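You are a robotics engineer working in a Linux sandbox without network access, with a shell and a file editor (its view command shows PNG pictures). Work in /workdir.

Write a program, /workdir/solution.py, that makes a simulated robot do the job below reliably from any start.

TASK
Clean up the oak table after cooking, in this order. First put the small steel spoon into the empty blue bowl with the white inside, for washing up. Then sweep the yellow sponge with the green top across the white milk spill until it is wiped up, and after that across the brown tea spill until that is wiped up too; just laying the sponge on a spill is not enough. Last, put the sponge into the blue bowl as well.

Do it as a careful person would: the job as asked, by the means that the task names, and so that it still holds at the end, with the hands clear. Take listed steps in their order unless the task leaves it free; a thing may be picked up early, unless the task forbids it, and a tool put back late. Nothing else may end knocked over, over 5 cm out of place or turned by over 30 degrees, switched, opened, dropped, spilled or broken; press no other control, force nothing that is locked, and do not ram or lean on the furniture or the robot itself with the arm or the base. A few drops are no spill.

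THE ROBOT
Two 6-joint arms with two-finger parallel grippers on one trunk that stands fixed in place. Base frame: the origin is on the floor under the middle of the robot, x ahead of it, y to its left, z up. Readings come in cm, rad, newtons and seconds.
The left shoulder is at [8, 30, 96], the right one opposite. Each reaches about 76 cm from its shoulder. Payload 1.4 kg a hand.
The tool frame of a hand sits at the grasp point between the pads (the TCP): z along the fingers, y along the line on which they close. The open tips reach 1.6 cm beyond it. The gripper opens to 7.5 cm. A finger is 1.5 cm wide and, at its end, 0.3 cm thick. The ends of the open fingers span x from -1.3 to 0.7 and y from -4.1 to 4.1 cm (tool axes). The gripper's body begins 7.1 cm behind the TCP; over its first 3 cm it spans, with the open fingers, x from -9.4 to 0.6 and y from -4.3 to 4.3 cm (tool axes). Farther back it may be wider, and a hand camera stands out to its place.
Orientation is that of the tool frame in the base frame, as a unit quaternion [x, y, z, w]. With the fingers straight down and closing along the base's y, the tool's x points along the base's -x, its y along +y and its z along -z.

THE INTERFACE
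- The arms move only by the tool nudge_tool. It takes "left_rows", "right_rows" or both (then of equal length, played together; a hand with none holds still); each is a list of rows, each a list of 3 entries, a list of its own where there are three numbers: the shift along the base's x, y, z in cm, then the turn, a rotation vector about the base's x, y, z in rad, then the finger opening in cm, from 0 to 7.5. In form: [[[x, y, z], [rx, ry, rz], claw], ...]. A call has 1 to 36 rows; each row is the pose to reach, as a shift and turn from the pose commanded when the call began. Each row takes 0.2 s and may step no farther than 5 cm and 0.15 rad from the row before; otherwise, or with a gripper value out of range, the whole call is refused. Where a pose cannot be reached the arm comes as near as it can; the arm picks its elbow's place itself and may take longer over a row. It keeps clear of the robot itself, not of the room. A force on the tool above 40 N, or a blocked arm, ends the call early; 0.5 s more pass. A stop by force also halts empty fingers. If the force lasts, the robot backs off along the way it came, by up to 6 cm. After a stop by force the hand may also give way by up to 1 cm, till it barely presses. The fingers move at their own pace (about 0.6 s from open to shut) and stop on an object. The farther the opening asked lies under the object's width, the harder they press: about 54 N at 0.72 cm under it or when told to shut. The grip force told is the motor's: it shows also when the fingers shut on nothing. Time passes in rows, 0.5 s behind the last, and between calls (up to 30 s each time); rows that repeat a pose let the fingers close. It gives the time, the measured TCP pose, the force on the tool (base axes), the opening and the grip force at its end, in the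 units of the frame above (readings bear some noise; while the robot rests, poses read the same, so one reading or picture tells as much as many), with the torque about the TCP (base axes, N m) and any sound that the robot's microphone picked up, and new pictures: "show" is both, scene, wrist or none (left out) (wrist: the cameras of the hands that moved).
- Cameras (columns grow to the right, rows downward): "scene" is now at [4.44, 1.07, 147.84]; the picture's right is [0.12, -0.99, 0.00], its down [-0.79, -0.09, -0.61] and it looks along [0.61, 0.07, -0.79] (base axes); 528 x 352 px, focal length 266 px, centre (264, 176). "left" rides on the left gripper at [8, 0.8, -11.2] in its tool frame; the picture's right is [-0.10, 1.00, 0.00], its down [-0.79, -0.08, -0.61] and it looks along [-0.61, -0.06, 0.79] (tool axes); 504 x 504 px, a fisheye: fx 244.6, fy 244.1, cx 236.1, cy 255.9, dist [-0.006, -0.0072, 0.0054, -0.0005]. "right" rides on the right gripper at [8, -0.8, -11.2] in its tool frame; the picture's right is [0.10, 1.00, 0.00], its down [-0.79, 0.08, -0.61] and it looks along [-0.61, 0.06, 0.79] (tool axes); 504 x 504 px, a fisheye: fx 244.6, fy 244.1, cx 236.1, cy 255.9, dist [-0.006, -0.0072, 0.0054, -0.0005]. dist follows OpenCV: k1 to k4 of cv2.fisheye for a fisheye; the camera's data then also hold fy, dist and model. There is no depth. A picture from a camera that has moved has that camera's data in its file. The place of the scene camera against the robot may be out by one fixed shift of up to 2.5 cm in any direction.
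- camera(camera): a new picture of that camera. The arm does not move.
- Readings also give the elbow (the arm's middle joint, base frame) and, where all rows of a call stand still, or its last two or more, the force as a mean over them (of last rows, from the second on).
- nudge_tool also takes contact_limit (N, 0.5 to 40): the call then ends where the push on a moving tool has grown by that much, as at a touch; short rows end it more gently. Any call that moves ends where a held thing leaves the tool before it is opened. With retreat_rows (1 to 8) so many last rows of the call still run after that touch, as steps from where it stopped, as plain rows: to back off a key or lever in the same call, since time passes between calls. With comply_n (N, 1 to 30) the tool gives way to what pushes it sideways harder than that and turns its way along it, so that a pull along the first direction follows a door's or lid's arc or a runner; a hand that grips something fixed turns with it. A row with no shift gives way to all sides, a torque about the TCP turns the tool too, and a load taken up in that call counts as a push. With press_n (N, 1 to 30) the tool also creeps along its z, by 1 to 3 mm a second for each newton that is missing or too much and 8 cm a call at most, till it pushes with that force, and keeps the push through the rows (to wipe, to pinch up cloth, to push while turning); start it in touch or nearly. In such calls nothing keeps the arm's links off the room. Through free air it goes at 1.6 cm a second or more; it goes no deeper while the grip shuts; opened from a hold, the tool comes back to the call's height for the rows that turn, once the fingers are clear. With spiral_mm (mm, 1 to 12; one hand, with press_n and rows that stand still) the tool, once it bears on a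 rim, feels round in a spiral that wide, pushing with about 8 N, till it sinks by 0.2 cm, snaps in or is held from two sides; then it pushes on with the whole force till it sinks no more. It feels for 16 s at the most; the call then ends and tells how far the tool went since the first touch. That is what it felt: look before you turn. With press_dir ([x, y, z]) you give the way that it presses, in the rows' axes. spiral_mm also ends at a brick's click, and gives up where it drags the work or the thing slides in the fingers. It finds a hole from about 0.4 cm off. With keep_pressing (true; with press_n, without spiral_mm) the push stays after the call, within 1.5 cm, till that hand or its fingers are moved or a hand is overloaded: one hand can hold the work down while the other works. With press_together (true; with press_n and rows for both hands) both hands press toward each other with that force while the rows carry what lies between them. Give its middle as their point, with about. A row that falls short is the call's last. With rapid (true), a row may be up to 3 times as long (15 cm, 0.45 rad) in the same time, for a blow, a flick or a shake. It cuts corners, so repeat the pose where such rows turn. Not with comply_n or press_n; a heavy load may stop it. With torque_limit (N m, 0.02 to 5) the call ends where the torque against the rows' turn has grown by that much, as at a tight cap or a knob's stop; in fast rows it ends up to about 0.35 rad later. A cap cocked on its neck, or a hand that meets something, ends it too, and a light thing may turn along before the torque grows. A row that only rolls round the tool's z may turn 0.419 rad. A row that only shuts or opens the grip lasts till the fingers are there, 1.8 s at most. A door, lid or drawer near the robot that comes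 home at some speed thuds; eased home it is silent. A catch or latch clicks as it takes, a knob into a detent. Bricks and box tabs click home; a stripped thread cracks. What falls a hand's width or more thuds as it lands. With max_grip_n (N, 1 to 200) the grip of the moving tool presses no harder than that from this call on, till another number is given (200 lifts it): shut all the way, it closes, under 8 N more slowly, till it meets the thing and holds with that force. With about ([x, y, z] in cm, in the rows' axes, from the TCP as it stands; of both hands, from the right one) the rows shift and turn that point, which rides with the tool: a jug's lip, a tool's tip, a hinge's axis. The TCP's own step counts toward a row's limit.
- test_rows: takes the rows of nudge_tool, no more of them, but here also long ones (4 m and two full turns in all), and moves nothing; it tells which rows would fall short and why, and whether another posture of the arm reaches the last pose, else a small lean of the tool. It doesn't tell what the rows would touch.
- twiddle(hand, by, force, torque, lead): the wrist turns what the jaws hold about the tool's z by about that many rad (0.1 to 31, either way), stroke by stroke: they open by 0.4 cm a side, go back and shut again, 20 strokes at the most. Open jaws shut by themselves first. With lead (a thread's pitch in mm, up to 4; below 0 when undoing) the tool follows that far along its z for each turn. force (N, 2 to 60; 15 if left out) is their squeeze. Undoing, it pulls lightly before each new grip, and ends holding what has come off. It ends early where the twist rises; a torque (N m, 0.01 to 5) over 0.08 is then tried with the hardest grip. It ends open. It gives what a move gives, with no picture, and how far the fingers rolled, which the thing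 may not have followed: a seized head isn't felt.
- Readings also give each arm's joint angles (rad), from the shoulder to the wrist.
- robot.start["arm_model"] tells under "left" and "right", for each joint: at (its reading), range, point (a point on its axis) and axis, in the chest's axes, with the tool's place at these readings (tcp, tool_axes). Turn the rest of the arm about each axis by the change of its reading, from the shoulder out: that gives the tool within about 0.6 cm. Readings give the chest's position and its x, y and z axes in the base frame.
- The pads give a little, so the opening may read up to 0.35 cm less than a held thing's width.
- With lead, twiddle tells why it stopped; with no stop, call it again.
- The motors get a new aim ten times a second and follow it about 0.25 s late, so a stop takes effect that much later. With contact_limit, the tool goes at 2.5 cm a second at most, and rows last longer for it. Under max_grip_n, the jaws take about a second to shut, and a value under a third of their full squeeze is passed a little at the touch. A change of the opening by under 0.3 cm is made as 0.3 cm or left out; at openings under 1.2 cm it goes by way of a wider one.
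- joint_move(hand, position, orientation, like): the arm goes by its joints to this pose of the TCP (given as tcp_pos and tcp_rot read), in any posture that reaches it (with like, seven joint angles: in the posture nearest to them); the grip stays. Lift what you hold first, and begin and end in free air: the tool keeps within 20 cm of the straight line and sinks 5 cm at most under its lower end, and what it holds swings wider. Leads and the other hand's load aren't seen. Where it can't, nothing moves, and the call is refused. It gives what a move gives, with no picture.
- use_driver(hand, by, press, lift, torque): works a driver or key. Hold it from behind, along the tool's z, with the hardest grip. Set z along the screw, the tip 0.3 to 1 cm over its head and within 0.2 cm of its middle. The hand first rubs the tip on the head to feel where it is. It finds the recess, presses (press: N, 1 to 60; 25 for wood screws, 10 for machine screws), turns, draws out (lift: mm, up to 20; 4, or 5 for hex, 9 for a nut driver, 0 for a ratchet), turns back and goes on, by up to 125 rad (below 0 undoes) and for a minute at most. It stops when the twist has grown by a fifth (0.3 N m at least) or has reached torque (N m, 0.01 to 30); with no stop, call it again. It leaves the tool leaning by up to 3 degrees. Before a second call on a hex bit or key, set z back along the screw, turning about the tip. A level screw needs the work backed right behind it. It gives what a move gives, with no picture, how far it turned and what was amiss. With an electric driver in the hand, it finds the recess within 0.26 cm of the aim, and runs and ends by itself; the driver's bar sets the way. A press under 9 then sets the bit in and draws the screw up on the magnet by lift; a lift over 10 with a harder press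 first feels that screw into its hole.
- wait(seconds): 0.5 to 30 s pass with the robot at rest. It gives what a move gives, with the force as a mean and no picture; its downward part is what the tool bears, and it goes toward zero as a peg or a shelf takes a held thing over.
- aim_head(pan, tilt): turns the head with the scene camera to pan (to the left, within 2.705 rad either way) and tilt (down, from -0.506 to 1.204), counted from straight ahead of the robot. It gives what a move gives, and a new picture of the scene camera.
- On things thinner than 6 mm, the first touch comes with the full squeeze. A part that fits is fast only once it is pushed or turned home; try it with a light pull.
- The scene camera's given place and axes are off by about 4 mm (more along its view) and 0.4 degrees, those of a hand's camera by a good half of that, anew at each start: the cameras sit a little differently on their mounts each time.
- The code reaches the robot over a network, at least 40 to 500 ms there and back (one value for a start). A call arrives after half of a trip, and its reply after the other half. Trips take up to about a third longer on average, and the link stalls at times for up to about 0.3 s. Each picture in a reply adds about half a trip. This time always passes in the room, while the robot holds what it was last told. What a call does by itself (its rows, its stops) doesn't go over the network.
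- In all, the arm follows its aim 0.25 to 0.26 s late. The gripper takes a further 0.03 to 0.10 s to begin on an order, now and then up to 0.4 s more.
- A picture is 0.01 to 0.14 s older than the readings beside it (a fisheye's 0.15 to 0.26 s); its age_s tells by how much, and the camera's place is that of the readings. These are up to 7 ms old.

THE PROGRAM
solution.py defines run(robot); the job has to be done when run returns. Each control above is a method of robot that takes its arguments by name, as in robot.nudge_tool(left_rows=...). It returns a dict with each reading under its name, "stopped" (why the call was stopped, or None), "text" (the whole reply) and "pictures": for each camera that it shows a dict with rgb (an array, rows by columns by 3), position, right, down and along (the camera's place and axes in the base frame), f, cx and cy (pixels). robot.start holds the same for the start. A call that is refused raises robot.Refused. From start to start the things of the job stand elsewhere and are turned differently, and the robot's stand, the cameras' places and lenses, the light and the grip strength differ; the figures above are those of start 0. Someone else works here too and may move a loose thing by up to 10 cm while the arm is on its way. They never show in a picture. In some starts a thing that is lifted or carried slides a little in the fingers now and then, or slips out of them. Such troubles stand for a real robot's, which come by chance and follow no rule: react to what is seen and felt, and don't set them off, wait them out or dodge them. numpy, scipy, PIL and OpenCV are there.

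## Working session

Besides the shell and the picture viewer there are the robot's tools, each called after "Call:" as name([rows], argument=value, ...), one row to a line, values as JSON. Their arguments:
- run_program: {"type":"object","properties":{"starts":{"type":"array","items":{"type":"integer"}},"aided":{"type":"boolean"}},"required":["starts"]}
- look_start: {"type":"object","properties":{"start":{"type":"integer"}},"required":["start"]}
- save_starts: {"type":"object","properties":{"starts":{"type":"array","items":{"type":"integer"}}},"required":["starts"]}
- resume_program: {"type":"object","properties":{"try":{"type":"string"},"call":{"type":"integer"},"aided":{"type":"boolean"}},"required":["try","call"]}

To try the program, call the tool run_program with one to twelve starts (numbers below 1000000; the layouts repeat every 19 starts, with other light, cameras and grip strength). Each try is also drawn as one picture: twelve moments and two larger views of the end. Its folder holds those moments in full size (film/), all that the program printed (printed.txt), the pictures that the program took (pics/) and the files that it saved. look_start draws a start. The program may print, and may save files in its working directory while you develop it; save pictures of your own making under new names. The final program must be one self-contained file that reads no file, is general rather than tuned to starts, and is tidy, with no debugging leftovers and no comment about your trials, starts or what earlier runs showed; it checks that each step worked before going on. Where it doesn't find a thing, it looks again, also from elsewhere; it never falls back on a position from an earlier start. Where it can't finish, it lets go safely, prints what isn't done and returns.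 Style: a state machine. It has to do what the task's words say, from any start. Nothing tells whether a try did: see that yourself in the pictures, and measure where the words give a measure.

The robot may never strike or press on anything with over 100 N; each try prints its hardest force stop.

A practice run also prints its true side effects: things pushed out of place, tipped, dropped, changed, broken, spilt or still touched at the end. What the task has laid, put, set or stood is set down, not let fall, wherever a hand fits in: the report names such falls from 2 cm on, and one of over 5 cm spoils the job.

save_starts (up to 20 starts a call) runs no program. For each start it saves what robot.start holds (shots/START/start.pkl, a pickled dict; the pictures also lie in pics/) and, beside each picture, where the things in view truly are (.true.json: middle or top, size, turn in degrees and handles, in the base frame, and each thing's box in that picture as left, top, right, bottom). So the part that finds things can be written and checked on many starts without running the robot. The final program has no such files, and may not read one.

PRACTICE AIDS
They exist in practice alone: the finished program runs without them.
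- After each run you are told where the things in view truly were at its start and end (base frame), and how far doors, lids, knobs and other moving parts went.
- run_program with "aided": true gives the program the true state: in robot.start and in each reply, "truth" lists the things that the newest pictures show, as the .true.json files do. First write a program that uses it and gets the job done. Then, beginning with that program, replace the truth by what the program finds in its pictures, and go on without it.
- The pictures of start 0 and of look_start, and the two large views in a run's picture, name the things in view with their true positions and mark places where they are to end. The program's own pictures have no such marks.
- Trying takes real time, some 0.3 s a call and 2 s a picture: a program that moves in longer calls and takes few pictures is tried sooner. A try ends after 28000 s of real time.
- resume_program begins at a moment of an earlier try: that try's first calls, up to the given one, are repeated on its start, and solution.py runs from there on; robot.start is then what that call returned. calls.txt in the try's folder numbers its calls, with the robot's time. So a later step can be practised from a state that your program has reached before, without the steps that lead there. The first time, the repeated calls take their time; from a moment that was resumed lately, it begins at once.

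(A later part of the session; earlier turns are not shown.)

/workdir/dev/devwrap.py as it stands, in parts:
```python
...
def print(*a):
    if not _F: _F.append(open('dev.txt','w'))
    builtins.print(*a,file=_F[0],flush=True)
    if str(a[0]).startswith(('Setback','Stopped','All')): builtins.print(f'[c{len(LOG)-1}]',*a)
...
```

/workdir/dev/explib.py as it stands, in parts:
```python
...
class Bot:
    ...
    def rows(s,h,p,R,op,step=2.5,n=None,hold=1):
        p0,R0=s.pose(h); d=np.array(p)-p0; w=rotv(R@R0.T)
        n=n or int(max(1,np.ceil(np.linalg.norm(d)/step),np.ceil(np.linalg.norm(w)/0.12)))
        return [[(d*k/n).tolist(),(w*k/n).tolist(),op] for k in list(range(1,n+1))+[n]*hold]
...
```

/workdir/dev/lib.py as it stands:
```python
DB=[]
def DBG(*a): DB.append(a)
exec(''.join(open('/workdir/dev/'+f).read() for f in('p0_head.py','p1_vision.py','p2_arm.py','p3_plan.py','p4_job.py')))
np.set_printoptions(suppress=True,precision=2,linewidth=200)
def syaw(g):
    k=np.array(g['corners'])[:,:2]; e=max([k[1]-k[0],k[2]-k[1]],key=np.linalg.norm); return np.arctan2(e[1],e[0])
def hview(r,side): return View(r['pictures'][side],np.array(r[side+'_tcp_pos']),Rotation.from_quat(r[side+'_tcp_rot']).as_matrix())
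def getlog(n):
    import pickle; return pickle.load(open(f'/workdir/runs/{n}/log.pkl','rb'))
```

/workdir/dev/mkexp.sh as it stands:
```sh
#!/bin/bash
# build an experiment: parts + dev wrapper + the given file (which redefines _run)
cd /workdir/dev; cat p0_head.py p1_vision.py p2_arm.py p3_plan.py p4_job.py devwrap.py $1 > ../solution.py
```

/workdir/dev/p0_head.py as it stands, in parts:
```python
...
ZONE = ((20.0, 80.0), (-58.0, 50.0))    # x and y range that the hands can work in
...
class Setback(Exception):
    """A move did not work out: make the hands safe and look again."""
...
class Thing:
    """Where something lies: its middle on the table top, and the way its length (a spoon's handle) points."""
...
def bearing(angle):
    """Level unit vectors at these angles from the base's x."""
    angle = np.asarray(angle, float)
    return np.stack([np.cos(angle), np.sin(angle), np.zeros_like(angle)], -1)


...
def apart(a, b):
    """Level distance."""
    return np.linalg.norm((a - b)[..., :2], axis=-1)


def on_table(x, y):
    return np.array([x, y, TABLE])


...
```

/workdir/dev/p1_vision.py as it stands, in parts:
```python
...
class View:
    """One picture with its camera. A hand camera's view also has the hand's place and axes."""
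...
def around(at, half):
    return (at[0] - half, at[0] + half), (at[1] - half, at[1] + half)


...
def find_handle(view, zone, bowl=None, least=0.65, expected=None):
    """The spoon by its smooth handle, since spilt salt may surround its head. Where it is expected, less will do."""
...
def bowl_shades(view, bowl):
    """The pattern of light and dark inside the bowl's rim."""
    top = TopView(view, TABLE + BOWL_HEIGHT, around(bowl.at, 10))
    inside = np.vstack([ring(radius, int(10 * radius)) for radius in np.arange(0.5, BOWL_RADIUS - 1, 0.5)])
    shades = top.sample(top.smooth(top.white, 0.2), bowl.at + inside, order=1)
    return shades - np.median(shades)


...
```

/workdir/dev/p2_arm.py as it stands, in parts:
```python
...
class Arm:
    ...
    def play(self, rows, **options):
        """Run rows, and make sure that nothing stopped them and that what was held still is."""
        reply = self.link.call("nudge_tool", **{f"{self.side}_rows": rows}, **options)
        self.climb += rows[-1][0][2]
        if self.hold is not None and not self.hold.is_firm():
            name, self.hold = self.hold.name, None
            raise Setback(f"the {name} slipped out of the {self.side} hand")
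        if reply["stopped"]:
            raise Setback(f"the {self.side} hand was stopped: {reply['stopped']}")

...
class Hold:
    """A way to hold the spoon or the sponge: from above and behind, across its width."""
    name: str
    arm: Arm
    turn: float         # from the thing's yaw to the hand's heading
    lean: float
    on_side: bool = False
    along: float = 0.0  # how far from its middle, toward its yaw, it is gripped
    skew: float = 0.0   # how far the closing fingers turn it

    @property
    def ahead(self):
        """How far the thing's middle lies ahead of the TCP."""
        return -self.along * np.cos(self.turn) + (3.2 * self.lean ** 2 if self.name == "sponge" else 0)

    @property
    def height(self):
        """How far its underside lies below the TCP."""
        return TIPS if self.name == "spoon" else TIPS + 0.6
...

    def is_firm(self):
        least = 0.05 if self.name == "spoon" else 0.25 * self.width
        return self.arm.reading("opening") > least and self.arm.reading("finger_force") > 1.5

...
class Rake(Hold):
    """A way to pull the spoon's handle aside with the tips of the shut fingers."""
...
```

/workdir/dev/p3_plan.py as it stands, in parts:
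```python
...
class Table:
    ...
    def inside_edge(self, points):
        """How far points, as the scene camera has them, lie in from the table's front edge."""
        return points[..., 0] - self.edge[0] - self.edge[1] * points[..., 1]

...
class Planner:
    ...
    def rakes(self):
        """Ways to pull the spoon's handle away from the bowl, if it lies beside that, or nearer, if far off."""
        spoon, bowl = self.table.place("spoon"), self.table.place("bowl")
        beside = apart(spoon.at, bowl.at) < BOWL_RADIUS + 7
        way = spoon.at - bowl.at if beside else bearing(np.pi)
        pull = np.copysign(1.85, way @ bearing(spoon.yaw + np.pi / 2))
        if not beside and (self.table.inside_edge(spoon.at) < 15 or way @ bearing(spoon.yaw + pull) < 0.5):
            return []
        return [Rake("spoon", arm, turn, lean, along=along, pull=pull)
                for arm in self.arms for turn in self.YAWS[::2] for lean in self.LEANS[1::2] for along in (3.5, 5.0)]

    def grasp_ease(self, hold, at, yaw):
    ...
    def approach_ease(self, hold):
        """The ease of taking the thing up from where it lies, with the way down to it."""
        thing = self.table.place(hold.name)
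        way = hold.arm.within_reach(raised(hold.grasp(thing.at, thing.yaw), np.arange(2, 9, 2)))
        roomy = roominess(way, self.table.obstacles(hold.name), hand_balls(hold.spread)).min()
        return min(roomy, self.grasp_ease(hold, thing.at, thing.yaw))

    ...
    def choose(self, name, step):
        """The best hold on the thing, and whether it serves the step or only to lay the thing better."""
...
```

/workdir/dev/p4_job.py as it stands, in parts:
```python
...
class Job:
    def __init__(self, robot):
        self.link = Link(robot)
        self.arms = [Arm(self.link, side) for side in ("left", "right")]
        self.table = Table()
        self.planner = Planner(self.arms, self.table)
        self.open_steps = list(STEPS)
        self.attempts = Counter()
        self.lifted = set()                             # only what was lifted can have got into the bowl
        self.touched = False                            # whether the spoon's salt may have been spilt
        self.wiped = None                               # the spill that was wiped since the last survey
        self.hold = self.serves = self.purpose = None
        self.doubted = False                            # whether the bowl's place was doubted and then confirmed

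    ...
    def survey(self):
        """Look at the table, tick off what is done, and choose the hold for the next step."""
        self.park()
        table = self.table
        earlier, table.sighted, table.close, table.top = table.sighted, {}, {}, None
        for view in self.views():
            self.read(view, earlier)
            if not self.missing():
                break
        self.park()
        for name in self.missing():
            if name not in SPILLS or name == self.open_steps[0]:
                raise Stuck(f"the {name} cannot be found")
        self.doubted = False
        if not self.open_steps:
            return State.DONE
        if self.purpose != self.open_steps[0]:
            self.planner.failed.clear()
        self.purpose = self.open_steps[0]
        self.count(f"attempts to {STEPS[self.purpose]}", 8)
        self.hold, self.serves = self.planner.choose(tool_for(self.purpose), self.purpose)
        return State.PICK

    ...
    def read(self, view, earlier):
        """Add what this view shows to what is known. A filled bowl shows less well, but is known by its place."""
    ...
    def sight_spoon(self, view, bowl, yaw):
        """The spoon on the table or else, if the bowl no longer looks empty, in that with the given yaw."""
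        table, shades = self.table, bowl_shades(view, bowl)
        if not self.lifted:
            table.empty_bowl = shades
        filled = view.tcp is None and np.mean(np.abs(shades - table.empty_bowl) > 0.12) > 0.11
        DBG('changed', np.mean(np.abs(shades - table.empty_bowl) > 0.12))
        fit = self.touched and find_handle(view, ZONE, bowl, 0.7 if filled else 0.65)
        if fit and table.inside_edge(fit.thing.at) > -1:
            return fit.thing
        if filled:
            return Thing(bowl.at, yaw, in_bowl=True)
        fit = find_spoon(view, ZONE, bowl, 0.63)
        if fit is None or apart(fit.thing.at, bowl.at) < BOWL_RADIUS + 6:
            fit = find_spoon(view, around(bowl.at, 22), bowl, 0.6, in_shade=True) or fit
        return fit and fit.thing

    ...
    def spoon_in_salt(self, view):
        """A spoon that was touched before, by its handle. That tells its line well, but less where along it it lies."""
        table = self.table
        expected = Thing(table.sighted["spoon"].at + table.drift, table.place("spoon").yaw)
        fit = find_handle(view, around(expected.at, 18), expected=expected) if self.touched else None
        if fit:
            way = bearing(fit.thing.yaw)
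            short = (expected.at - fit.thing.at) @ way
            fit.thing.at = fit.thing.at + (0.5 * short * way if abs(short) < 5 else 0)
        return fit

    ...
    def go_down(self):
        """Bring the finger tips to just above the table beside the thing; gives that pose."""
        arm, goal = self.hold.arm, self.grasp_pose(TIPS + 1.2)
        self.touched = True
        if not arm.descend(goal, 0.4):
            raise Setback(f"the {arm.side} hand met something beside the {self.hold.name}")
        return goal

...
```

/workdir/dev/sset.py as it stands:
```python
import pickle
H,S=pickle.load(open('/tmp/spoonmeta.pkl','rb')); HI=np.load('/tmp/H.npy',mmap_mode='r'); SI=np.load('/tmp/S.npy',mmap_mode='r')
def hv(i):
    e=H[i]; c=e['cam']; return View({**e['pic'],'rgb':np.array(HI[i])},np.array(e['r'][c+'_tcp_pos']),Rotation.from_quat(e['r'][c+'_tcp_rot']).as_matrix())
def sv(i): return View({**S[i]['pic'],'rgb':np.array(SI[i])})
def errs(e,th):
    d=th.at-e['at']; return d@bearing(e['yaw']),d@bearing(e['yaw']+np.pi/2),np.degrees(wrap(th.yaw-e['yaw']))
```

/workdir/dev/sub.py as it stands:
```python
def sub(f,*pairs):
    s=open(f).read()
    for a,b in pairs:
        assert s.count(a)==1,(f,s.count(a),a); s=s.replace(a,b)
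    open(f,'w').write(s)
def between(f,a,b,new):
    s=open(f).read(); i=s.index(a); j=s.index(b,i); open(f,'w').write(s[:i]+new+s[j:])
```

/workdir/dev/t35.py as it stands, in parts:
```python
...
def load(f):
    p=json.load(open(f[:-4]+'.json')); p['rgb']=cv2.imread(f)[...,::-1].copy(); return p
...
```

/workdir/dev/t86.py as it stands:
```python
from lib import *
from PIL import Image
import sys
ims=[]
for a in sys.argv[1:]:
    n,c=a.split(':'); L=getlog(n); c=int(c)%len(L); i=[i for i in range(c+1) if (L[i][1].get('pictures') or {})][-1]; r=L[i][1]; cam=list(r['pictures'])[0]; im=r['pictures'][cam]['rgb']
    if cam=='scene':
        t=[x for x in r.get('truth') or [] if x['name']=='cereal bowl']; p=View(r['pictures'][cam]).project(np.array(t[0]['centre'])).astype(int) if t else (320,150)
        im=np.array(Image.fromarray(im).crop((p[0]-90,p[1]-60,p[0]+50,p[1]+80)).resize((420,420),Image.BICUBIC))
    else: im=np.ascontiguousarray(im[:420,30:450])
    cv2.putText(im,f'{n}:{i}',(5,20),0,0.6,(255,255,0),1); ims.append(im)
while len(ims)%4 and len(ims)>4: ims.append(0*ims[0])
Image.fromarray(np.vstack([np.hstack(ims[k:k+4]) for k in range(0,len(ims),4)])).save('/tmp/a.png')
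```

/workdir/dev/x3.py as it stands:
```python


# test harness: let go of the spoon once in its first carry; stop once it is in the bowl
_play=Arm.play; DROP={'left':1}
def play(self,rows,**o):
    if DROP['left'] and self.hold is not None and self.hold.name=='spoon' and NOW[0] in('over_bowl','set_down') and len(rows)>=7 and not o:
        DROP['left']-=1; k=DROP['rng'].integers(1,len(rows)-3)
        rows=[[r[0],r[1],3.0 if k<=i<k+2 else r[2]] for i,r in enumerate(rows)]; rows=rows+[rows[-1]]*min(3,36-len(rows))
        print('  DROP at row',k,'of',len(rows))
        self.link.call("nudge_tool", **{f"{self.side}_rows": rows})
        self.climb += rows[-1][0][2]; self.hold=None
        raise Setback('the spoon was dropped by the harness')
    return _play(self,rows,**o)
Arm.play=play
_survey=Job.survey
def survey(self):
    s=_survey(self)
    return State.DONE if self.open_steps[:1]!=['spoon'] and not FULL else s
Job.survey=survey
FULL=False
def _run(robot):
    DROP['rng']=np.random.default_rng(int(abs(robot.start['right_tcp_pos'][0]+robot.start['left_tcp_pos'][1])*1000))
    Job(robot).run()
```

```bash
cd /workdir/dev; cat > /tmp/e.py <<'E'
exec(open('sub.py').read())
sub('p2_arm.py',('''        if self.hold is not None and not self.hold.is_firm():
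            name, self.hold = self.hold.name, None
            raise Setback(f"the {name} slipped out of the {self.side} hand")
''','''        if hold := self.hold:
            hold.last_pose = self.pose
            if not hold.is_firm():
                self.hold = None
                raise Setback(f"the {hold.name} slipped out of the {self.side} hand")
'''),
('''    along: float = 0.0  # how far from its middle, toward its yaw, it is gripped
    skew: float = 0.0   # how far the closing fingers turn it
''','''    along: float = 0.0  # how far from its middle, toward its yaw, it is gripped
    skew: float = 0.0   # how far the closing fingers turn it
    last_pose = None    # of the hand, when that last touched it
'''),
('''    def is_firm(self):''','''    def whereabouts(self):
        """About where the hand has left it."""
        yaw = self.last_pose[3] - self.turn
        return Thing(on_table(*self.last_pose[:2]) - self.along * bearing(yaw), yaw)

    def is_firm(self):'''))
sub('p4_job.py',('''        self.touched = False                            # whether the spoon's salt may have been spilt
''','''        self.spoon_left = None                          # where a hand left the spoon, maybe in its spilt salt
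'''),
('''        table = self.table
        earlier, table.sighted''','''        table = self.table
        if self.purpose == "spoon" and self.hold and self.hold.last_pose is not None:
            self.spoon_left = self.hold.whereabouts()
            self.spoon_left.at -= table.drift
        earlier, table.sighted'''),
('''        fit = self.touched and find_handle(view, ZONE, bowl, 0.7 if filled else 0.65)
        if fit and table.inside_edge(fit.thing.at) > -1:
''','''        fit = left and find_handle(view, ZONE, bowl, 0.7 if filled else 0.65)
        if left and not fit and not filled:
            fit = find_handle(view, around(left.at, 20), bowl, expected=left)
        if fit and table.inside_edge(fit.thing.at) > -1:
'''),
('''        table, shades = self.table, bowl_shades(view, bowl)
''','''        table, left, shades = self.table, self.spoon_left, bowl_shades(view, bowl)
'''),
("if self.touched else None","if self.spoon_left else None"),
('''        self.touched = True
''','''        self.hold.last_pose = goal
'''))
E
python /tmp/e.py; cat > t95.py <<'E'
from lib import *
import pickle
exec(open('sset.py').read())
S2=pickle.load(open('/tmp/S2.pkl','rb'))
from multiprocessing import Pool
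cv2.setNumThreads(1)
def one(i):
    e,v=(S2[i],View(S2[i]['pic'])) if i<len(S2) else (S[i-len(S2)],sv(i-len(S2)))
    off=e['seen_bowl']-e['bowl']; b=Thing(e['seen_bowl'])
    def er(f):
        if f is None: return 'none'
        a,c,y=errs(e,Thing(f.thing.at-off,f.thing.yaw)); return 'ok' if abs(a)<3.5 and abs(c)<2.5 and abs(y)<14 else f'OFF({a:.0f},{c:.0f},{y:.0f})'
    f=find_handle(v,ZONE,b)
    if f: return None if er(f)=='ok' else f"{i} {e['run']} strict {er(f)}"
    o=f"{i} {e['run']}:{e['call']} bowl {apart(e['at'],e['bowl']):.0f} "
    rng=np.random.default_rng(i)
    for k in range(4):
        x=Thing(e['at']+off+rng.normal(0,3,3)*[1,1,0],e['yaw']+rng.normal(0,.35)); DB.clear()
        f=find_handle(v,around(x.at,20),b,expected=x); o+=f" | {DB[-1][1]:.2f} {er(f)}"
    return o
ids=list(range(len(S2)))+[len(S2)+i for i,e in enumerate(S) if e['run']>='047']
print('\n'.join(x for x in Pool(2).map(one,ids,4) if x)); print(len(ids))
E
OMP_NUM_THREADS=1 timeout 570 python t95.py
```

```text
11 054_start216:18 bowl 10  | 0.69 ok | 0.76 ok | 0.69 ok | 0.76 ok
23 055_start223:20 bowl 7  | 0.69 ok | 0.75 ok | 0.80 ok | 0.78 ok
24 055_start223:21 bowl 7  | 0.81 ok | 0.77 ok | 0.79 ok | 0.84 ok
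25 055_start223:22 bowl 7  | 0.72 ok | 0.83 ok | 0.70 ok | 0.81 ok
26 055_start223:23 bowl 7  | 0.62 none | 0.79 ok | 0.77 ok | 0.80 ok
27 055_start223:24 bowl 7  | 0.75 ok | 0.81 ok | 0.77 ok | 0.64 none
30 055_start224:56 bowl 13  | 0.79 ok | 0.66 ok | 0.83 ok | 0.87 ok
31 055_start224:57 bowl 13  | 0.82 ok | 0.84 ok | 0.76 ok | 0.73 ok
32 055_start224:58 bowl 13  | 0.87 ok | 0.85 ok | 0.83 ok | 0.88 ok
33 055_start224:59 bowl 13  | 0.84 ok | 0.72 ok | 0.74 ok | 0.77 ok
34 055_start224:60 bowl 13  | 0.81 ok | 0.82 ok | 0.82 ok | 0.80 ok
35 055_start225:22 bowl 12  | 0.84 ok | 0.88 ok | 0.76 ok | 0.82 ok
36 055_start225:23 bowl 12  | 0.89 ok | 0.93 ok | 0.91 ok | 0.86 ok
37 055_start225:24 bowl 12  | 0.92 ok | 0.83 ok | 0.87 ok | 0.90 ok
38 055_start225:25 bowl 12  | 0.81 ok | 0.77 ok | 0.77 ok | 0.83 ok
39 055_start225:26 bowl 12  | 0.87 ok | 0.77 ok | 0.88 ok | 0.80 ok
48 055_start231:19 bowl 21  | 0.78 ok | 0.91 ok | 0.87 ok | 0.82 ok
49 055_start231:20 bowl 21  | 0.84 OFF(0,1,-18) | 0.86 OFF(2,1,-16) | 0.87 ok | 0.85 OFF(1,4,4)
50 055_start231:21 bowl 21  | 0.85 ok | 0.86 OFF(1,4,6) | 0.91 ok | 0.83 ok
51 055_start231:22 bowl 21  | 0.79 ok | 0.73 ok | 0.85 ok | 0.81 OFF(0,1,-19)
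52 055_start231:23 bowl 21  | 0.86 ok | 0.87 ok | 0.80 ok | 0.87 ok
296 047_start112:1 bowl 21  | 0.70 ok | 0.80 ok | 0.81 ok | 0.79 ok
297 047_start112:2 bowl 21  | 0.85 ok | 0.82 ok | 0.83 ok | 0.82 ok
298 047_start112:3 bowl 21  | 0.76 ok | 0.86 ok | 0.80 ok | 0.83 ok
299 047_start112:4 bowl 21  | 0.82 ok | 0.85 ok | 0.76 ok | 0.86 ok
300 047_start112:5 bowl 21  | 0.78 ok | 0.82 ok | 0.84 ok | 0.82 ok
474 052_start214:108 bowl 16  | 0.69 OFF(-5,-1,159) | 0.60 none | 0.66 ok | 0.68 OFF(-5,-1,160)
475 052_start214:109 bowl 16  | 0.67 ok | 0.63 none | 0.68 ok | 0.62 none
524 052_start226:52 bowl 34  | 1.01 ok | 0.99 ok | 0.98 ok | 1.01 ok
525 052_start226:53 bowl 34  | 0.93 ok | 1.00 ok | 0.86 ok | 0.98 ok
290
```

```bash
cd /workdir/dev; cat > t96.py <<'E'
from lib import *; from common import load,IDS
s,T=load(IDS[0])
class R: start=s
j=Job(R); t=j.table; t.edge=np.array([26.0,0.0])
t.sighted={'bowl':Thing(on_table(51.7,-32.5)),'sponge':Thing(on_table(40,17),0)}
def tell(at,yaw):
    t.sighted['spoon']=Thing(at,yaw)
    try:
        h,ok=j.planner.choose('spoon','spoon'); g=j.planner.approach_ease(h)
        return f" {'S' if ok else 'R' if isinstance(h,Rake) else 'f' if h.strain==0 else 'a'}{g:4.1f}"
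    except Stuck: return '  --- '
print(tell(on_table(48.8,-25.7),np.radians(179)))
for d in(6,7.5,9,11):
  for a in (70,110,150):
    o=f'{d} {a:4d} '
    for yaw in range(0,360,30): o+=tell(t.sighted['bowl'].at+d*bearing(np.radians(a)),np.radians(a+yaw))
    print(o,flush=True)
E
OMP_NUM_THREADS=1 timeout 550 python t96.py
```

```text
 R 0.6
6   70  R 1.0 R 1.0 R 0.2  ---   ---  a-0.2 a-0.1 a 0.4 a 0.4  ---   ---  R 0.4
6  110  R 1.0 R 1.0 R 0.2  ---  a 0.1 a 0.8 a 1.0 a 0.5 a 0.0  ---  R 0.1 R 1.0
6  150  R 1.0 R 1.0 R 0.2  ---  a 0.3 a 0.4 a 0.7 a 0.5 a 0.0  ---  R 0.2 R 1.0
7.5   70  R 1.0 R 1.0 R 0.9 R-0.2  ---  a-0.1 a-0.1 a 0.4 a 0.5  ---  R-0.0 R 0.6
7.5  110  S 0.5 R 1.0 R 0.9 R-0.2 a 0.3 a 0.7 a 1.0 a 1.0 a 0.4  ---  R 0.7 R 1.0
7.5  150  S 0.1 R 1.0 R 0.9 R-0.2 a 0.5 a 1.0 a 1.0 a 1.0 a 0.4 R-0.2 R 0.9 R 1.0
9   70  R 1.0 R 1.0 R 1.0 R 0.1  ---   ---  a-0.2 a 0.8 a 0.7 R-0.2 R 0.5 R 1.0
9  110  S 0.9 S 0.2 R 1.0 R 0.1 a 0.3 a 0.7 a 1.0 a 1.0 a 0.6 R 0.1 R 1.0 S 0.3
9  150  S 0.9 S 0.2 R 1.0 R 0.1 a 1.0 a 1.0 a 1.0 a 1.0 a 0.6 R 0.1 R 1.0 S 0.2
11   70  R 1.0 R 1.0 S 0.5 R 1.0 a-0.2 a 0.2 f-0.1 a 0.4 a 1.0 R 0.1 R 0.9 R 1.0
11  110  S 1.0 S 1.0 S 0.5 R 0.9 a 0.3 a 0.7 f 0.1 a 1.0 a 1.0 R 0.9 S 0.1 S 0.8
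11  150  S 1.0 S 1.0 S 0.5 R 0.9 a 1.0 a 1.0 a 1.0 a 1.0 a 1.0 R 0.9 S 0.1 S 1.0
```

```bash
cd /workdir/dev; sed -i 's/for along in (3.5, 5.0)\]/for along in (3.5, 5.0, 6.2)]/' p3_plan.py; awk 'length>120{print FILENAME": "FNR}' p[0-4]_*.py; cat > /tmp/e.py <<'E'
exec(open('sub.py').read())
sub('p3_plan.py',('''        return [Rake("spoon", arm, turn, lean, along=along, pull=pull)
                for arm in self.arms for turn in self.YAWS[::2] for lean in self.LEANS[1::2] for along in (3.5, 5.0, 6.2)]
''','''        return [Rake("spoon", arm, turn, lean, along=along, pull=pull) for along in (5.0, 3.5, 6.2)
                for arm in self.arms for turn in self.YAWS[::2] for lean in self.LEANS[1::2]]
'''))
sub('x3.py',("rows=rows+[rows[-1]]*min(3,36-len(rows))","rows=rows[:k+2]; rows=rows+[[rows[-1][0],rows[-1][1],0.0]]*min(3,36-len(rows))"),("self.hold=None","self.hold.last_pose=self.pose; self.hold=None"))
E
python /tmp/e.py; ./mkexp.sh x3.py
```

```text
p3_plan.py: 105
p4_job.py: 208
```

Call:
run_program(starts=[223,224,231,232,233,234,235,237,238,239,240,241], aided=true)

```text
start 223: the program ran to its end; ended at 54 s after 21 calls; force stops 0; side effects: sponge was laid on the spill, not wiped over it; picture: runs/056_start223/film.png
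truly, at the start (base frame, cm): steel spice spoon middle [38.2, -5.5, 85.6], turned -146.0 degrees; cereal bowl middle [51.7, -32.5, 88.4], turned 101.0 degrees; sponge middle [39.6, 17.0, 86.6]; salt cup middle [60.6, 40.2, 86.8], turned -90.0 degrees; red chilli powder cup middle [64.0, 33.3, 86.8], turned -90.0 degrees; round steel masala box middle [66.1, 39.3, 86.7], turned -90.0 degrees; turmeric cup middle [64.8, 46.1, 86.8], turned -90.0 degrees; coriander powder cup middle [70.7, 34.6, 86.8], turned -90.0 degrees; dry mango powder cup middle [70.6, 42.0, 86.8], turned -90.0 degrees; wooden tikki presser middle [63.0, -48.5, 90.8], turned -90.0 degrees; long dried red chilli middle [68.9, -26.5, 85.5], turned -90.0 degrees; hob's higher key middle [75.0, 57.5, 90.8], slid to -0.0 (shut 0.0, open 0.2)
truly, at the end (base frame, cm): steel spice spoon middle [49.4, -20.1, 85.7], turned -171.0 degrees; cereal bowl middle [51.7, -32.5, 88.4], turned 101.0 degrees; sponge middle [39.6, 17.0, 86.6]; salt cup middle [60.6, 40.2, 86.8], turned -90.0 degrees; wooden tikki presser middle [63.0, -48.5, 90.8], turned -90.0 degrees; turmeric cup middle [64.8, 46.1, 86.8], turned -90.0 degrees; red chilli powder cup middle [64.0, 33.3, 86.8], turned -90.0 degrees; round steel masala box middle [66.1, 39.3, 86.7], turned -90.0 degrees
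truly, parts that move: hob's higher key slides from 0 (shut) to 2 (open) mm: -0 at the start, -0 to -0 on the way, -0 at the end
[c18] Setback: the spoon was dropped by the harness.
[c21] All is done.

start 224: the program ran to its end; ended at 156 s after 77 calls; force stops 0; side effects: sponge was laid on the spill, not wiped over it; picture: runs/056_start224/film.png
truly, at the start (base frame, cm): steel spice spoon middle [34.2, -5.9, 85.6], turned -81.0 degrees; cereal bowl middle [59.9, -25.7, 88.4], turned 93.0 degrees; sponge middle [45.7, 21.2, 86.6]; salt cup middle [65.6, 40.2, 86.8], turned -90.0 degrees; red chilli powder cup middle [69.0, 33.3, 86.8], turned -90.0 degrees; round steel masala box middle [71.1, 39.3, 86.7], turned -90.0 degrees; wooden tikki presser middle [68.0, -48.5, 90.8], turned -90.0 degrees; long dried red chilli middle [73.9, -26.5, 85.5], turned -90.0 degrees; turmeric cup middle [69.8, 46.1, 86.8], turned -90.0 degrees; coriander powder cup middle [75.7, 34.6, 86.8], turned -90.0 degrees; dry mango powder cup middle [75.6, 42.0, 86.8], turned -90.0 degrees
truly, at the end (base frame, cm): steel spice spoon middle [56.6, -26.3, 89.7], turned -171.0 degrees; cereal bowl middle [59.9, -25.7, 88.4], turned 93.0 degrees; sponge middle [45.7, 21.2, 86.6]; salt cup middle [65.6, 40.2, 86.8], turned -90.0 degrees; wooden tikki presser middle [68.0, -48.5, 90.8], turned -90.0 degrees; turmeric cup middle [69.8, 46.1, 86.8], turned -90.0 degrees
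[c21] Setback: the spoon was dropped by the harness.
[c29] Setback: the right hand does not see the spoon.
[c77] All is done.

start 231: the program ran to its end; ended at 195 s after 79 calls; force stops 0; side effects: sponge was laid on the spill, not wiped over it; picture: runs/056_start231/film.png
truly, at the start (base frame, cm): steel spice spoon middle [50.9, -16.4, 85.6], turned -53.0 degrees; cereal bowl middle [51.2, -34.6, 88.4], turned -33.0 degrees; sponge middle [44.0, 5.8, 86.6]; salt cup middle [65.6, 40.2, 86.8], turned -90.0 degrees; red chilli powder cup middle [69.0, 33.3, 86.8], turned -90.0 degrees; round steel masala box middle [71.1, 39.3, 86.7], turned -90.0 degrees; turmeric cup middle [69.8, 46.1, 86.8], turned -90.0 degrees; coriander powder cup middle [75.7, 34.6, 86.8], turned -90.0 degrees; dry mango powder cup middle [75.6, 42.0, 86.8], turned -90.0 degrees; wooden tikki presser middle [68.0, -48.5, 90.8], turned -90.0 degrees; long dried red chilli middle [73.9, -26.5, 85.5], turned -90.0 degrees
truly, at the end (base frame, cm): steel spice spoon middle [54.1, -34.8, 89.6], turned -11.0 degrees; cereal bowl middle [51.2, -34.6, 88.4], turned -33.0 degrees; sponge middle [44.0, 5.8, 86.6]; salt cup middle [65.6, 40.2, 86.8], turned -90.0 degrees; wooden tikki presser middle [68.0, -48.5, 90.8], turned -90.0 degrees
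[c17] Setback: the spoon was dropped by the harness.
[c25] Setback: the right hand does not see the spoon.
[c79] All is done.

start 232: the program ran to its end; ended at 185 s after 79 calls; force stops 0; side effects: sponge was laid on the spill, not wiped over it; picture: runs/056_start232/film.png
truly, at the start (base frame, cm): steel spice spoon middle [38.1, -3.8, 85.6], turned -100.0 degrees; cereal bowl middle [51.9, -22.2, 88.4], turned -80.0 degrees; sponge middle [43.1, 15.6, 86.6]; salt cup middle [65.6, 45.2, 86.8], turned -90.0 degrees; red chilli powder cup middle [69.0, 38.3, 86.8], turned -90.0 degrees; round steel masala box middle [71.1, 44.3, 86.7], turned -90.0 degrees; turmeric cup middle [69.8, 51.1, 86.8], turned -90.0 degrees; coriander powder cup middle [75.7, 39.6, 86.8], turned -90.0 degrees; wooden tikki presser middle [68.0, -43.5, 90.8], turned -90.0 degrees; dry mango powder cup middle [75.6, 47.0, 86.8], turned -90.0 degrees; long dried red chilli middle [73.9, -21.5, 85.5], turned -90.0 degrees
truly, at the end (base frame, cm): steel spice spoon middle [48.9, -22.9, 89.6], turned -169.0 degrees; cereal bowl middle [51.9, -22.2, 88.4], turned -80.0 degrees; sponge middle [43.1, 15.6, 86.6]; salt cup middle [65.6, 45.2, 86.8], turned -90.0 degrees; wooden tikki presser middle [68.0, -43.5, 90.8], turned -90.0 degrees
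[c18] Setback: the spoon was dropped by the harness.
[c26] Setback: the spoon has moved.
[c79] All is done.

start 233: the program ran to its end; ended at 89 s after 48 calls; force stops 0; side effects: sponge was laid on the spill, not wiped over it; picture: runs/056_start233/film.png
truly, at the start (base frame, cm): steel spice spoon middle [44.3, -17.2, 85.6], turned 145.0 degrees; cereal bowl middle [58.0, -35.8, 88.4], turned -55.0 degrees; sponge middle [40.1, 5.9, 86.6]; salt cup middle [65.6, 35.2, 86.8], turned -90.0 degrees; red chilli powder cup middle [69.0, 28.3, 86.8], turned -90.0 degrees; round steel masala box middle [71.1, 34.3, 86.7], turned -90.0 degrees; turmeric cup middle [69.8, 41.1, 86.8], turned -90.0 degrees; long dried red chilli middle [73.9, -31.5, 85.5], turned -90.0 degrees; coriander powder cup middle [75.7, 29.6, 86.8], turned -90.0 degrees; dry mango powder cup middle [75.6, 37.0, 86.8], turned -90.0 degrees; wooden tikki presser middle [68.0, -53.5, 90.8], turned -90.0 degrees
truly, at the end (base frame, cm): steel spice spoon middle [55.2, -35.7, 89.6], turned 177.0 degrees; cereal bowl middle [58.0, -35.8, 88.4], turned -55.0 degrees; sponge middle [40.1, 5.9, 86.6]; salt cup middle [65.6, 35.2, 86.8], turned -90.0 degrees; wooden tikki presser middle [68.0, -53.5, 90.8], turned -90.0 degrees
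[c18] Setback: the spoon was dropped by the harness.
[c48] All is done.

start 234: the program ran to its end; ended at 139 s after 64 calls; force stops 0; side effects: sponge was laid on the spill, not wiped over it; picture: runs/056_start234/film.png
truly, at the start (base frame, cm): steel spice spoon middle [39.1, -7.1, 85.6], turned -85.0 degrees; cereal bowl middle [55.9, -34.7, 88.4], turned -158.0 degrees; sponge middle [50.7, 5.2, 86.6]; salt cup middle [70.6, 40.2, 86.8], turned -90.0 degrees; red chilli powder cup middle [74.0, 33.3, 86.8], turned -90.0 degrees; round steel masala box middle [76.1, 39.3, 86.7], turned -90.0 degrees; wooden tikki presser middle [73.0, -48.5, 90.8], turned -90.0 degrees; turmeric cup middle [74.8, 46.1, 86.8], turned -90.0 degrees; long dried red chilli middle [78.9, -26.5, 85.5], turned -90.0 degrees; coriander powder cup middle [80.7, 34.6, 86.8], turned -90.0 degrees; dry mango powder cup middle [80.6, 42.0, 86.8], turned -90.0 degrees
truly, at the end (base frame, cm): steel spice spoon middle [60.2, -36.3, 89.6], turned 167.0 degrees; cereal bowl middle [63.0, -36.9, 88.4], turned -161.0 degrees; sponge middle [50.7, 5.2, 86.6]
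[c20] Setback: the spoon was dropped by the harness.
[c64] All is done.

start 235: the program ran to its end; ended at 99 s after 45 calls; force stops 0; side effects: sponge was laid on the spill, not wiped over it; picture: runs/056_start235/film.png
truly, at the start (base frame, cm): steel spice spoon middle [33.6, -15.2, 85.6], turned -82.0 degrees; cereal bowl middle [49.5, -13.8, 88.4], turned 71.0 degrees; sponge middle [40.4, 10.6, 86.6]; red chilli powder cup middle [64.0, 38.3, 86.8], turned -90.0 degrees; salt cup middle [60.6, 45.2, 86.8], turned -90.0 degrees; wooden tikki presser middle [63.0, -43.5, 90.8], turned -90.0 degrees; long dried red chilli middle [68.9, -21.5, 85.5], turned -90.0 degrees; round steel masala box middle [66.1, 44.3, 86.7], turned -90.0 degrees; coriander powder cup middle [70.7, 39.6, 86.8], turned -90.0 degrees; turmeric cup middle [64.8, 51.1, 86.8], turned -90.0 degrees; dry mango powder cup middle [70.6, 47.0, 86.8], turned -90.0 degrees; curled dried red chilli middle [79.3, -21.4, 85.7], turned -90.0 degrees; round wooden board middle [68.0, -61.0, 86.0], turned -70.0 degrees; boiled round knobbed arbi middle [77.5, 9.2, 88.4]; leaf-shaped steel bowl middle [78.0, 9.8, 87.6], turned -90.0 degrees; boiled oval cream arbi middle [80.3, 13.4, 87.1]
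truly, at the end (base frame, cm): steel spice spoon middle [46.8, -15.0, 89.6], turned -161.0 degrees; cereal bowl middle [49.5, -13.8, 88.4], turned 71.0 degrees; sponge middle [40.4, 10.6, 86.6]; salt cup middle [60.6, 45.2, 86.8], turned -90.0 degrees; wooden tikki presser middle [63.0, -43.5, 90.8], turned -90.0 degrees; red chilli powder cup middle [64.0, 38.3, 86.8], turned -90.0 degrees; turmeric cup middle [64.8, 51.1, 86.8], turned -90.0 degrees; round steel masala box middle [66.1, 44.3, 86.7], turned -90.0 degrees
[c16] Setback: the spoon was dropped by the harness.
[c45] All is done.

start 237: the program ran to its end; ended at 102 s after 46 calls; force stops 0; side effects: sponge was laid on the spill, not wiped over it; picture: runs/056_start237/film.png
truly, at the start (base frame, cm): steel spice spoon middle [34.1, -3.1, 85.6], turned -117.0 degrees; cereal bowl middle [52.0, -23.8, 88.4], turned 175.0 degrees; sponge middle [31.8, 11.8, 86.6]; red chilli powder cup middle [64.0, 38.3, 86.8], turned -90.0 degrees; salt cup middle [60.6, 45.2, 86.8], turned -90.0 degrees; round steel masala box middle [66.1, 44.3, 86.7], turned -90.0 degrees; coriander powder cup middle [70.7, 39.6, 86.8], turned -90.0 degrees; turmeric cup middle [64.8, 51.1, 86.8], turned -90.0 degrees; wooden tikki presser middle [63.0, -43.5, 90.8], turned -90.0 degrees; dry mango powder cup middle [70.6, 47.0, 86.8], turned -90.0 degrees; long dried red chilli middle [68.9, -21.5, 85.5], turned -90.0 degrees; boiled plump grey arbi middle [74.7, 8.4, 86.7]; boiled round knobbed arbi middle [77.5, 9.2, 88.4]; leaf-shaped steel bowl middle [78.0, 9.8, 87.6], turned -90.0 degrees; boiled oval cream arbi middle [80.3, 13.4, 87.1]; boiled long tapered arbi middle [79.6, 11.0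, 86.5]
truly, at the end (base frame, cm): steel spice spoon middle [49.1, -24.1, 89.6], turned -163.0 degrees; cereal bowl middle [52.0, -23.8, 88.4], turned 175.0 degrees; sponge middle [31.8, 11.8, 86.6]; salt cup middle [60.6, 45.2, 86.8], turned -90.0 degrees; wooden tikki presser middle [63.0, -43.5, 90.8], turned -90.0 degrees; red chilli powder cup middle [64.0, 38.3, 86.8], turned -90.0 degrees; turmeric cup middle [64.8, 51.1, 86.8], turned -90.0 degrees; round steel masala box middle [66.1, 44.3, 86.7], turned -90.0 degrees
[c17] Setback: the spoon was dropped by the harness.
[c46] All is done.

start 238: the program ran to its end; ended at 88 s after 47 calls; force stops 0; side effects: sponge was laid on the spill, not wiped over it; picture: runs/056_start238/film.png
truly, at the start (base frame, cm): steel spice spoon middle [34.8, -5.5, 85.6], turned 153.0 degrees; cereal bowl middle [47.7, -29.1, 88.4], turned -7.0 degrees; sponge middle [37.8, 17.4, 86.6]; red chilli powder cup middle [64.0, 38.3, 86.8], turned -90.0 degrees; salt cup middle [60.6, 45.2, 86.8], turned -90.0 degrees; round steel masala box middle [66.1, 44.3, 86.7], turned -90.0 degrees; coriander powder cup middle [70.7, 39.6, 86.8], turned -90.0 degrees; turmeric cup middle [64.8, 51.1, 86.8], turned -90.0 degrees; wooden tikki presser middle [63.0, -43.5, 90.8], turned -90.0 degrees; dry mango powder cup middle [70.6, 47.0, 86.8], turned -90.0 degrees; long dried red chilli middle [68.9, -21.5, 85.5], turned -90.0 degrees; boiled plump grey arbi middle [74.7, 8.4, 86.7]; boiled round knobbed arbi middle [77.5, 9.2, 88.4]; leaf-shaped steel bowl middle [78.0, 9.8, 87.6], turned -90.0 degrees; boiled oval cream arbi middle [80.3, 13.4, 87.1]; boiled long tapered arbi middle [79.6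, 11.0, 86.5]
truly, at the end (base frame, cm): steel spice spoon middle [44.8, -29.2, 89.6], turned -178.0 degrees; cereal bowl middle [47.7, -29.1, 88.4], turned -7.0 degrees; sponge middle [37.8, 17.4, 86.6]; salt cup middle [60.6, 45.2, 86.8], turned -90.0 degrees; wooden tikki presser middle [63.0, -43.5, 90.8], turned -90.0 degrees; red chilli powder cup middle [64.0, 38.3, 86.8], turned -90.0 degrees; turmeric cup middle [64.8, 51.1, 86.8], turned -90.0 degrees; round steel masala box middle [66.1, 44.3, 86.7], turned -90.0 degrees
[c18] Setback: the spoon was dropped by the harness.
[c47] All is done.

start 239: the program ran to its end; ended at 124 s after 53 calls; force stops 0; side effects: sponge was laid on the spill, not wiped over it; picture: runs/056_start239/film.png
truly, at the start (base frame, cm): steel spice spoon middle [42.1, 4.5, 85.5], turned 180.0 degrees; cereal bowl middle [51.4, -23.5, 88.4], turned -18.0 degrees; sponge middle [51.4, 16.9, 86.6]; red chilli powder cup middle [74.0, 48.3, 86.8], turned -90.0 degrees; salt cup middle [70.6, 55.2, 86.8], turned -90.0 degrees; wooden tikki presser middle [73.0, -33.5, 90.8], turned -90.0 degrees; round steel masala box middle [76.1, 54.3, 86.7], turned -90.0 degrees
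truly, at the end (base frame, cm): steel spice spoon middle [48.8, -23.9, 89.5], turned -169.0 degrees; cereal bowl middle [51.4, -23.5, 88.4], turned -18.0 degrees; sponge middle [51.4, 16.9, 86.6]
[c20] Setback: the spoon was dropped by the harness.
[c53] All is done.

start 240: the program ran to its end; ended at 89 s after 46 calls; force stops 0; side effects: sponge was laid on the spill, not wiped over it; picture: runs/056_start240/film.png
truly, at the start (base frame, cm): steel spice spoon middle [40.0, -13.1, 85.6], turned 153.0 degrees; cereal bowl middle [48.2, -33.6, 88.4], turned -63.0 degrees; sponge middle [39.6, 3.4, 86.6]; salt cup middle [60.6, 35.2, 86.8], turned -90.0 degrees; red chilli powder cup middle [64.0, 28.3, 86.8], turned -90.0 degrees; round steel masala box middle [66.1, 34.3, 86.7], turned -90.0 degrees; turmeric cup middle [64.8, 41.1, 86.8], turned -90.0 degrees; coriander powder cup middle [70.7, 29.6, 86.8], turned -90.0 degrees; dry mango powder cup middle [70.6, 37.0, 86.8], turned -90.0 degrees; long dried red chilli middle [68.9, -31.5, 85.5], turned -90.0 degrees; wooden tikki presser middle [63.0, -53.5, 90.8], turned -90.0 degrees; hob's higher key middle [75.0, 52.5, 90.8], slid to -0.0 (shut 0.0, open 0.2)
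truly, at the end (base frame, cm): steel spice spoon middle [45.3, -33.8, 89.6], turned -178.0 degrees; cereal bowl middle [48.2, -33.6, 88.4], turned -63.0 degrees; sponge middle [39.6, 3.4, 86.6]; salt cup middle [60.6, 35.2, 86.8], turned -90.0 degrees; wooden tikki presser middle [63.0, -53.5, 90.8], turned -90.0 degrees; turmeric cup middle [64.8, 41.1, 86.8], turned -90.0 degrees; red chilli powder cup middle [64.0, 28.3, 86.8], turned -90.0 degrees; round steel masala box middle [66.1, 34.3, 86.7], turned -90.0 degrees
truly, parts that move: hob's higher key slides from 0 (shut) to 2 (open) mm: -0 at the start, -0 to -0 on the way, -0 at the end
[c17] Setback: the spoon was dropped by the harness.
[c46] All is done.

start 241: the program ran to its end; ended at 101 s after 47 calls; force stops 0; side effects: sponge was laid on the spill, not wiped over it; picture: runs/056_start241/film.png
truly, at the start (base frame, cm): steel spice spoon middle [34.5, -15.1, 85.6], turned -100.0 degrees; cereal bowl middle [52.2, -23.3, 88.4], turned 54.0 degrees; sponge middle [41.6, 13.4, 86.6]; salt cup middle [65.6, 45.2, 86.8], turned -90.0 degrees; red chilli powder cup middle [69.0, 38.3, 86.8], turned -90.0 degrees; round steel masala box middle [71.1, 44.3, 86.7], turned -90.0 degrees; turmeric cup middle [69.8, 51.1, 86.8], turned -90.0 degrees; coriander powder cup middle [75.7, 39.6, 86.8], turned -90.0 degrees; dry mango powder cup middle [75.6, 47.0, 86.8], turned -90.0 degrees; wooden tikki presser middle [68.0, -43.5, 90.8], turned -90.0 degrees; long dried red chilli middle [73.9, -21.5, 85.5], turned -90.0 degrees
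truly, at the end (base frame, cm): steel spice spoon middle [49.3, -24.1, 89.6], turned -170.0 degrees; cereal bowl middle [52.2, -23.3, 88.4], turned 53.0 degrees; sponge middle [41.6, 13.4, 86.6]; salt cup middle [65.6, 45.2, 86.8], turned -90.0 degrees; wooden tikki presser middle [68.0, -43.5, 90.8], turned -90.0 degrees; red chilli powder cup middle [69.0, 38.3, 86.8], turned -90.0 degrees
[c19] Setback: the spoon was dropped by the harness.
[c47] All is done.
```

```bash
cd /workdir; for s in 223 224 231 232; do echo == $s; grep -E "seen spoon|hold |Setback|Stopped|look c|DROP|handle score|spoon score|changed|STATE (survey|rake|grip)" runs/056_start$s/dev.txt | cut -c1-110 | awk '/DROP/{p=1} p' | head -19; done; cd dev;  OMP_NUM_THREADS=1 python t86.py 056_start223:21 056_start224:23 056_start224:29 056_start231:19 056_start231:22 056_start231:25  056_start232:22 056_start232:26
```

```text
== 223
  DROP at row 11 of 16
Setback: the spoon was dropped by the harness.
STATE survey call 18 spoon
  # changed 0.07
  # handle score 0.62
  # handle score 0.62
  # spoon score 0.38
  # spoon score 0.41
  # changed 0.12
  # handle score 0.6
  seen spoon [ 52.77 -31.69] 215  in err [  3.37 -11.59] z85.7
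  hold sponge left turn 3.1 lean 25 along 0.0 skew 0.0 Hold True
== 224
  DROP at row 15 of 20
Setback: the spoon was dropped by the harness.
STATE survey call 21 spoon
  # changed 0.04
  # handle score 0.75
  seen spoon [ 52.31 -19.65] 209   err [-0.39  0.05] z85.6
  hold spoon right turn 2.4 lean 35 along 6.2 skew 0.0 Rake False
  # handle score 1.0
  look c25 spoon moved 2.4 err [ 1.88 -0.04] z85.6
  # handle score 0.54
  # spoon score 0.34
Setback: the right hand does not see the spoon.
STATE survey call 31 spoon
  # changed 0.03
  # handle score 0.74
  seen spoon [ 52.45 -19.69] 208   err [-0.25  0.01] z85.6
  hold spoon right turn 2.8 lean 35 along 6.2 skew 0.0 Rake False
  # handle score 1.0
  look c35 spoon moved 0.9 err [2.01 0.78] z85.6
== 231
  DROP at row 7 of 12
Setback: the spoon was dropped by the harness.
STATE survey call 17 spoon
  # changed 0.0
  # handle score 0.55
  # handle score 0.77
  seen spoon [ 52.33 -16.34] 301   err [1.03 1.96] z85.6
  hold spoon right turn 0.0 lean 20 along 2.3 skew 0.0 Hold True
  # handle score 1.01
  look c21 spoon moved 0.3 err [0.51 0.23] z85.6
  # handle score 0.58
  # spoon score 0.47
Setback: the right hand does not see the spoon.
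STATE survey call 27 spoon
  # changed 0.0
  # handle score 0.81
  seen spoon [ 60.14 -18.39] 318   err [0.04 2.21] z85.6
  hold spoon right turn 0.0 lean 45 along 2.3 skew 0.0 Hold False
  # handle score 1.2
== 232
  DROP at row 3 of 8
Setback: the spoon was dropped by the harness.
STATE survey call 18 spoon
  # changed 0.0
  # handle score 0.81
  seen spoon [39.73 -8.35] 244   err [-0.97 -1.05] z85.6
  hold spoon right turn 3.1 lean 35 along 2.3 skew 0.0 Hold True
  # handle score 1.13
  look c22 spoon moved 0.5 err [0.3  1.56] z85.6
  # handle score 0.87
  look c26 spoon moved 5.9 err [-0.55 -0.42] z85.6
Setback: the spoon has moved.
STATE survey call 28 spoon
  # changed 0.0
  # handle score 0.85
  seen spoon [46.21 -8.12] 240   err [-0.89 -0.82] z85.6
  hold spoon right turn 3.1 lean 5 along 2.3 skew 0.0 Hold False
  # handle score 1.12
  look c33 spoon moved 0.3 err [0.17 1.36] z85.6
```

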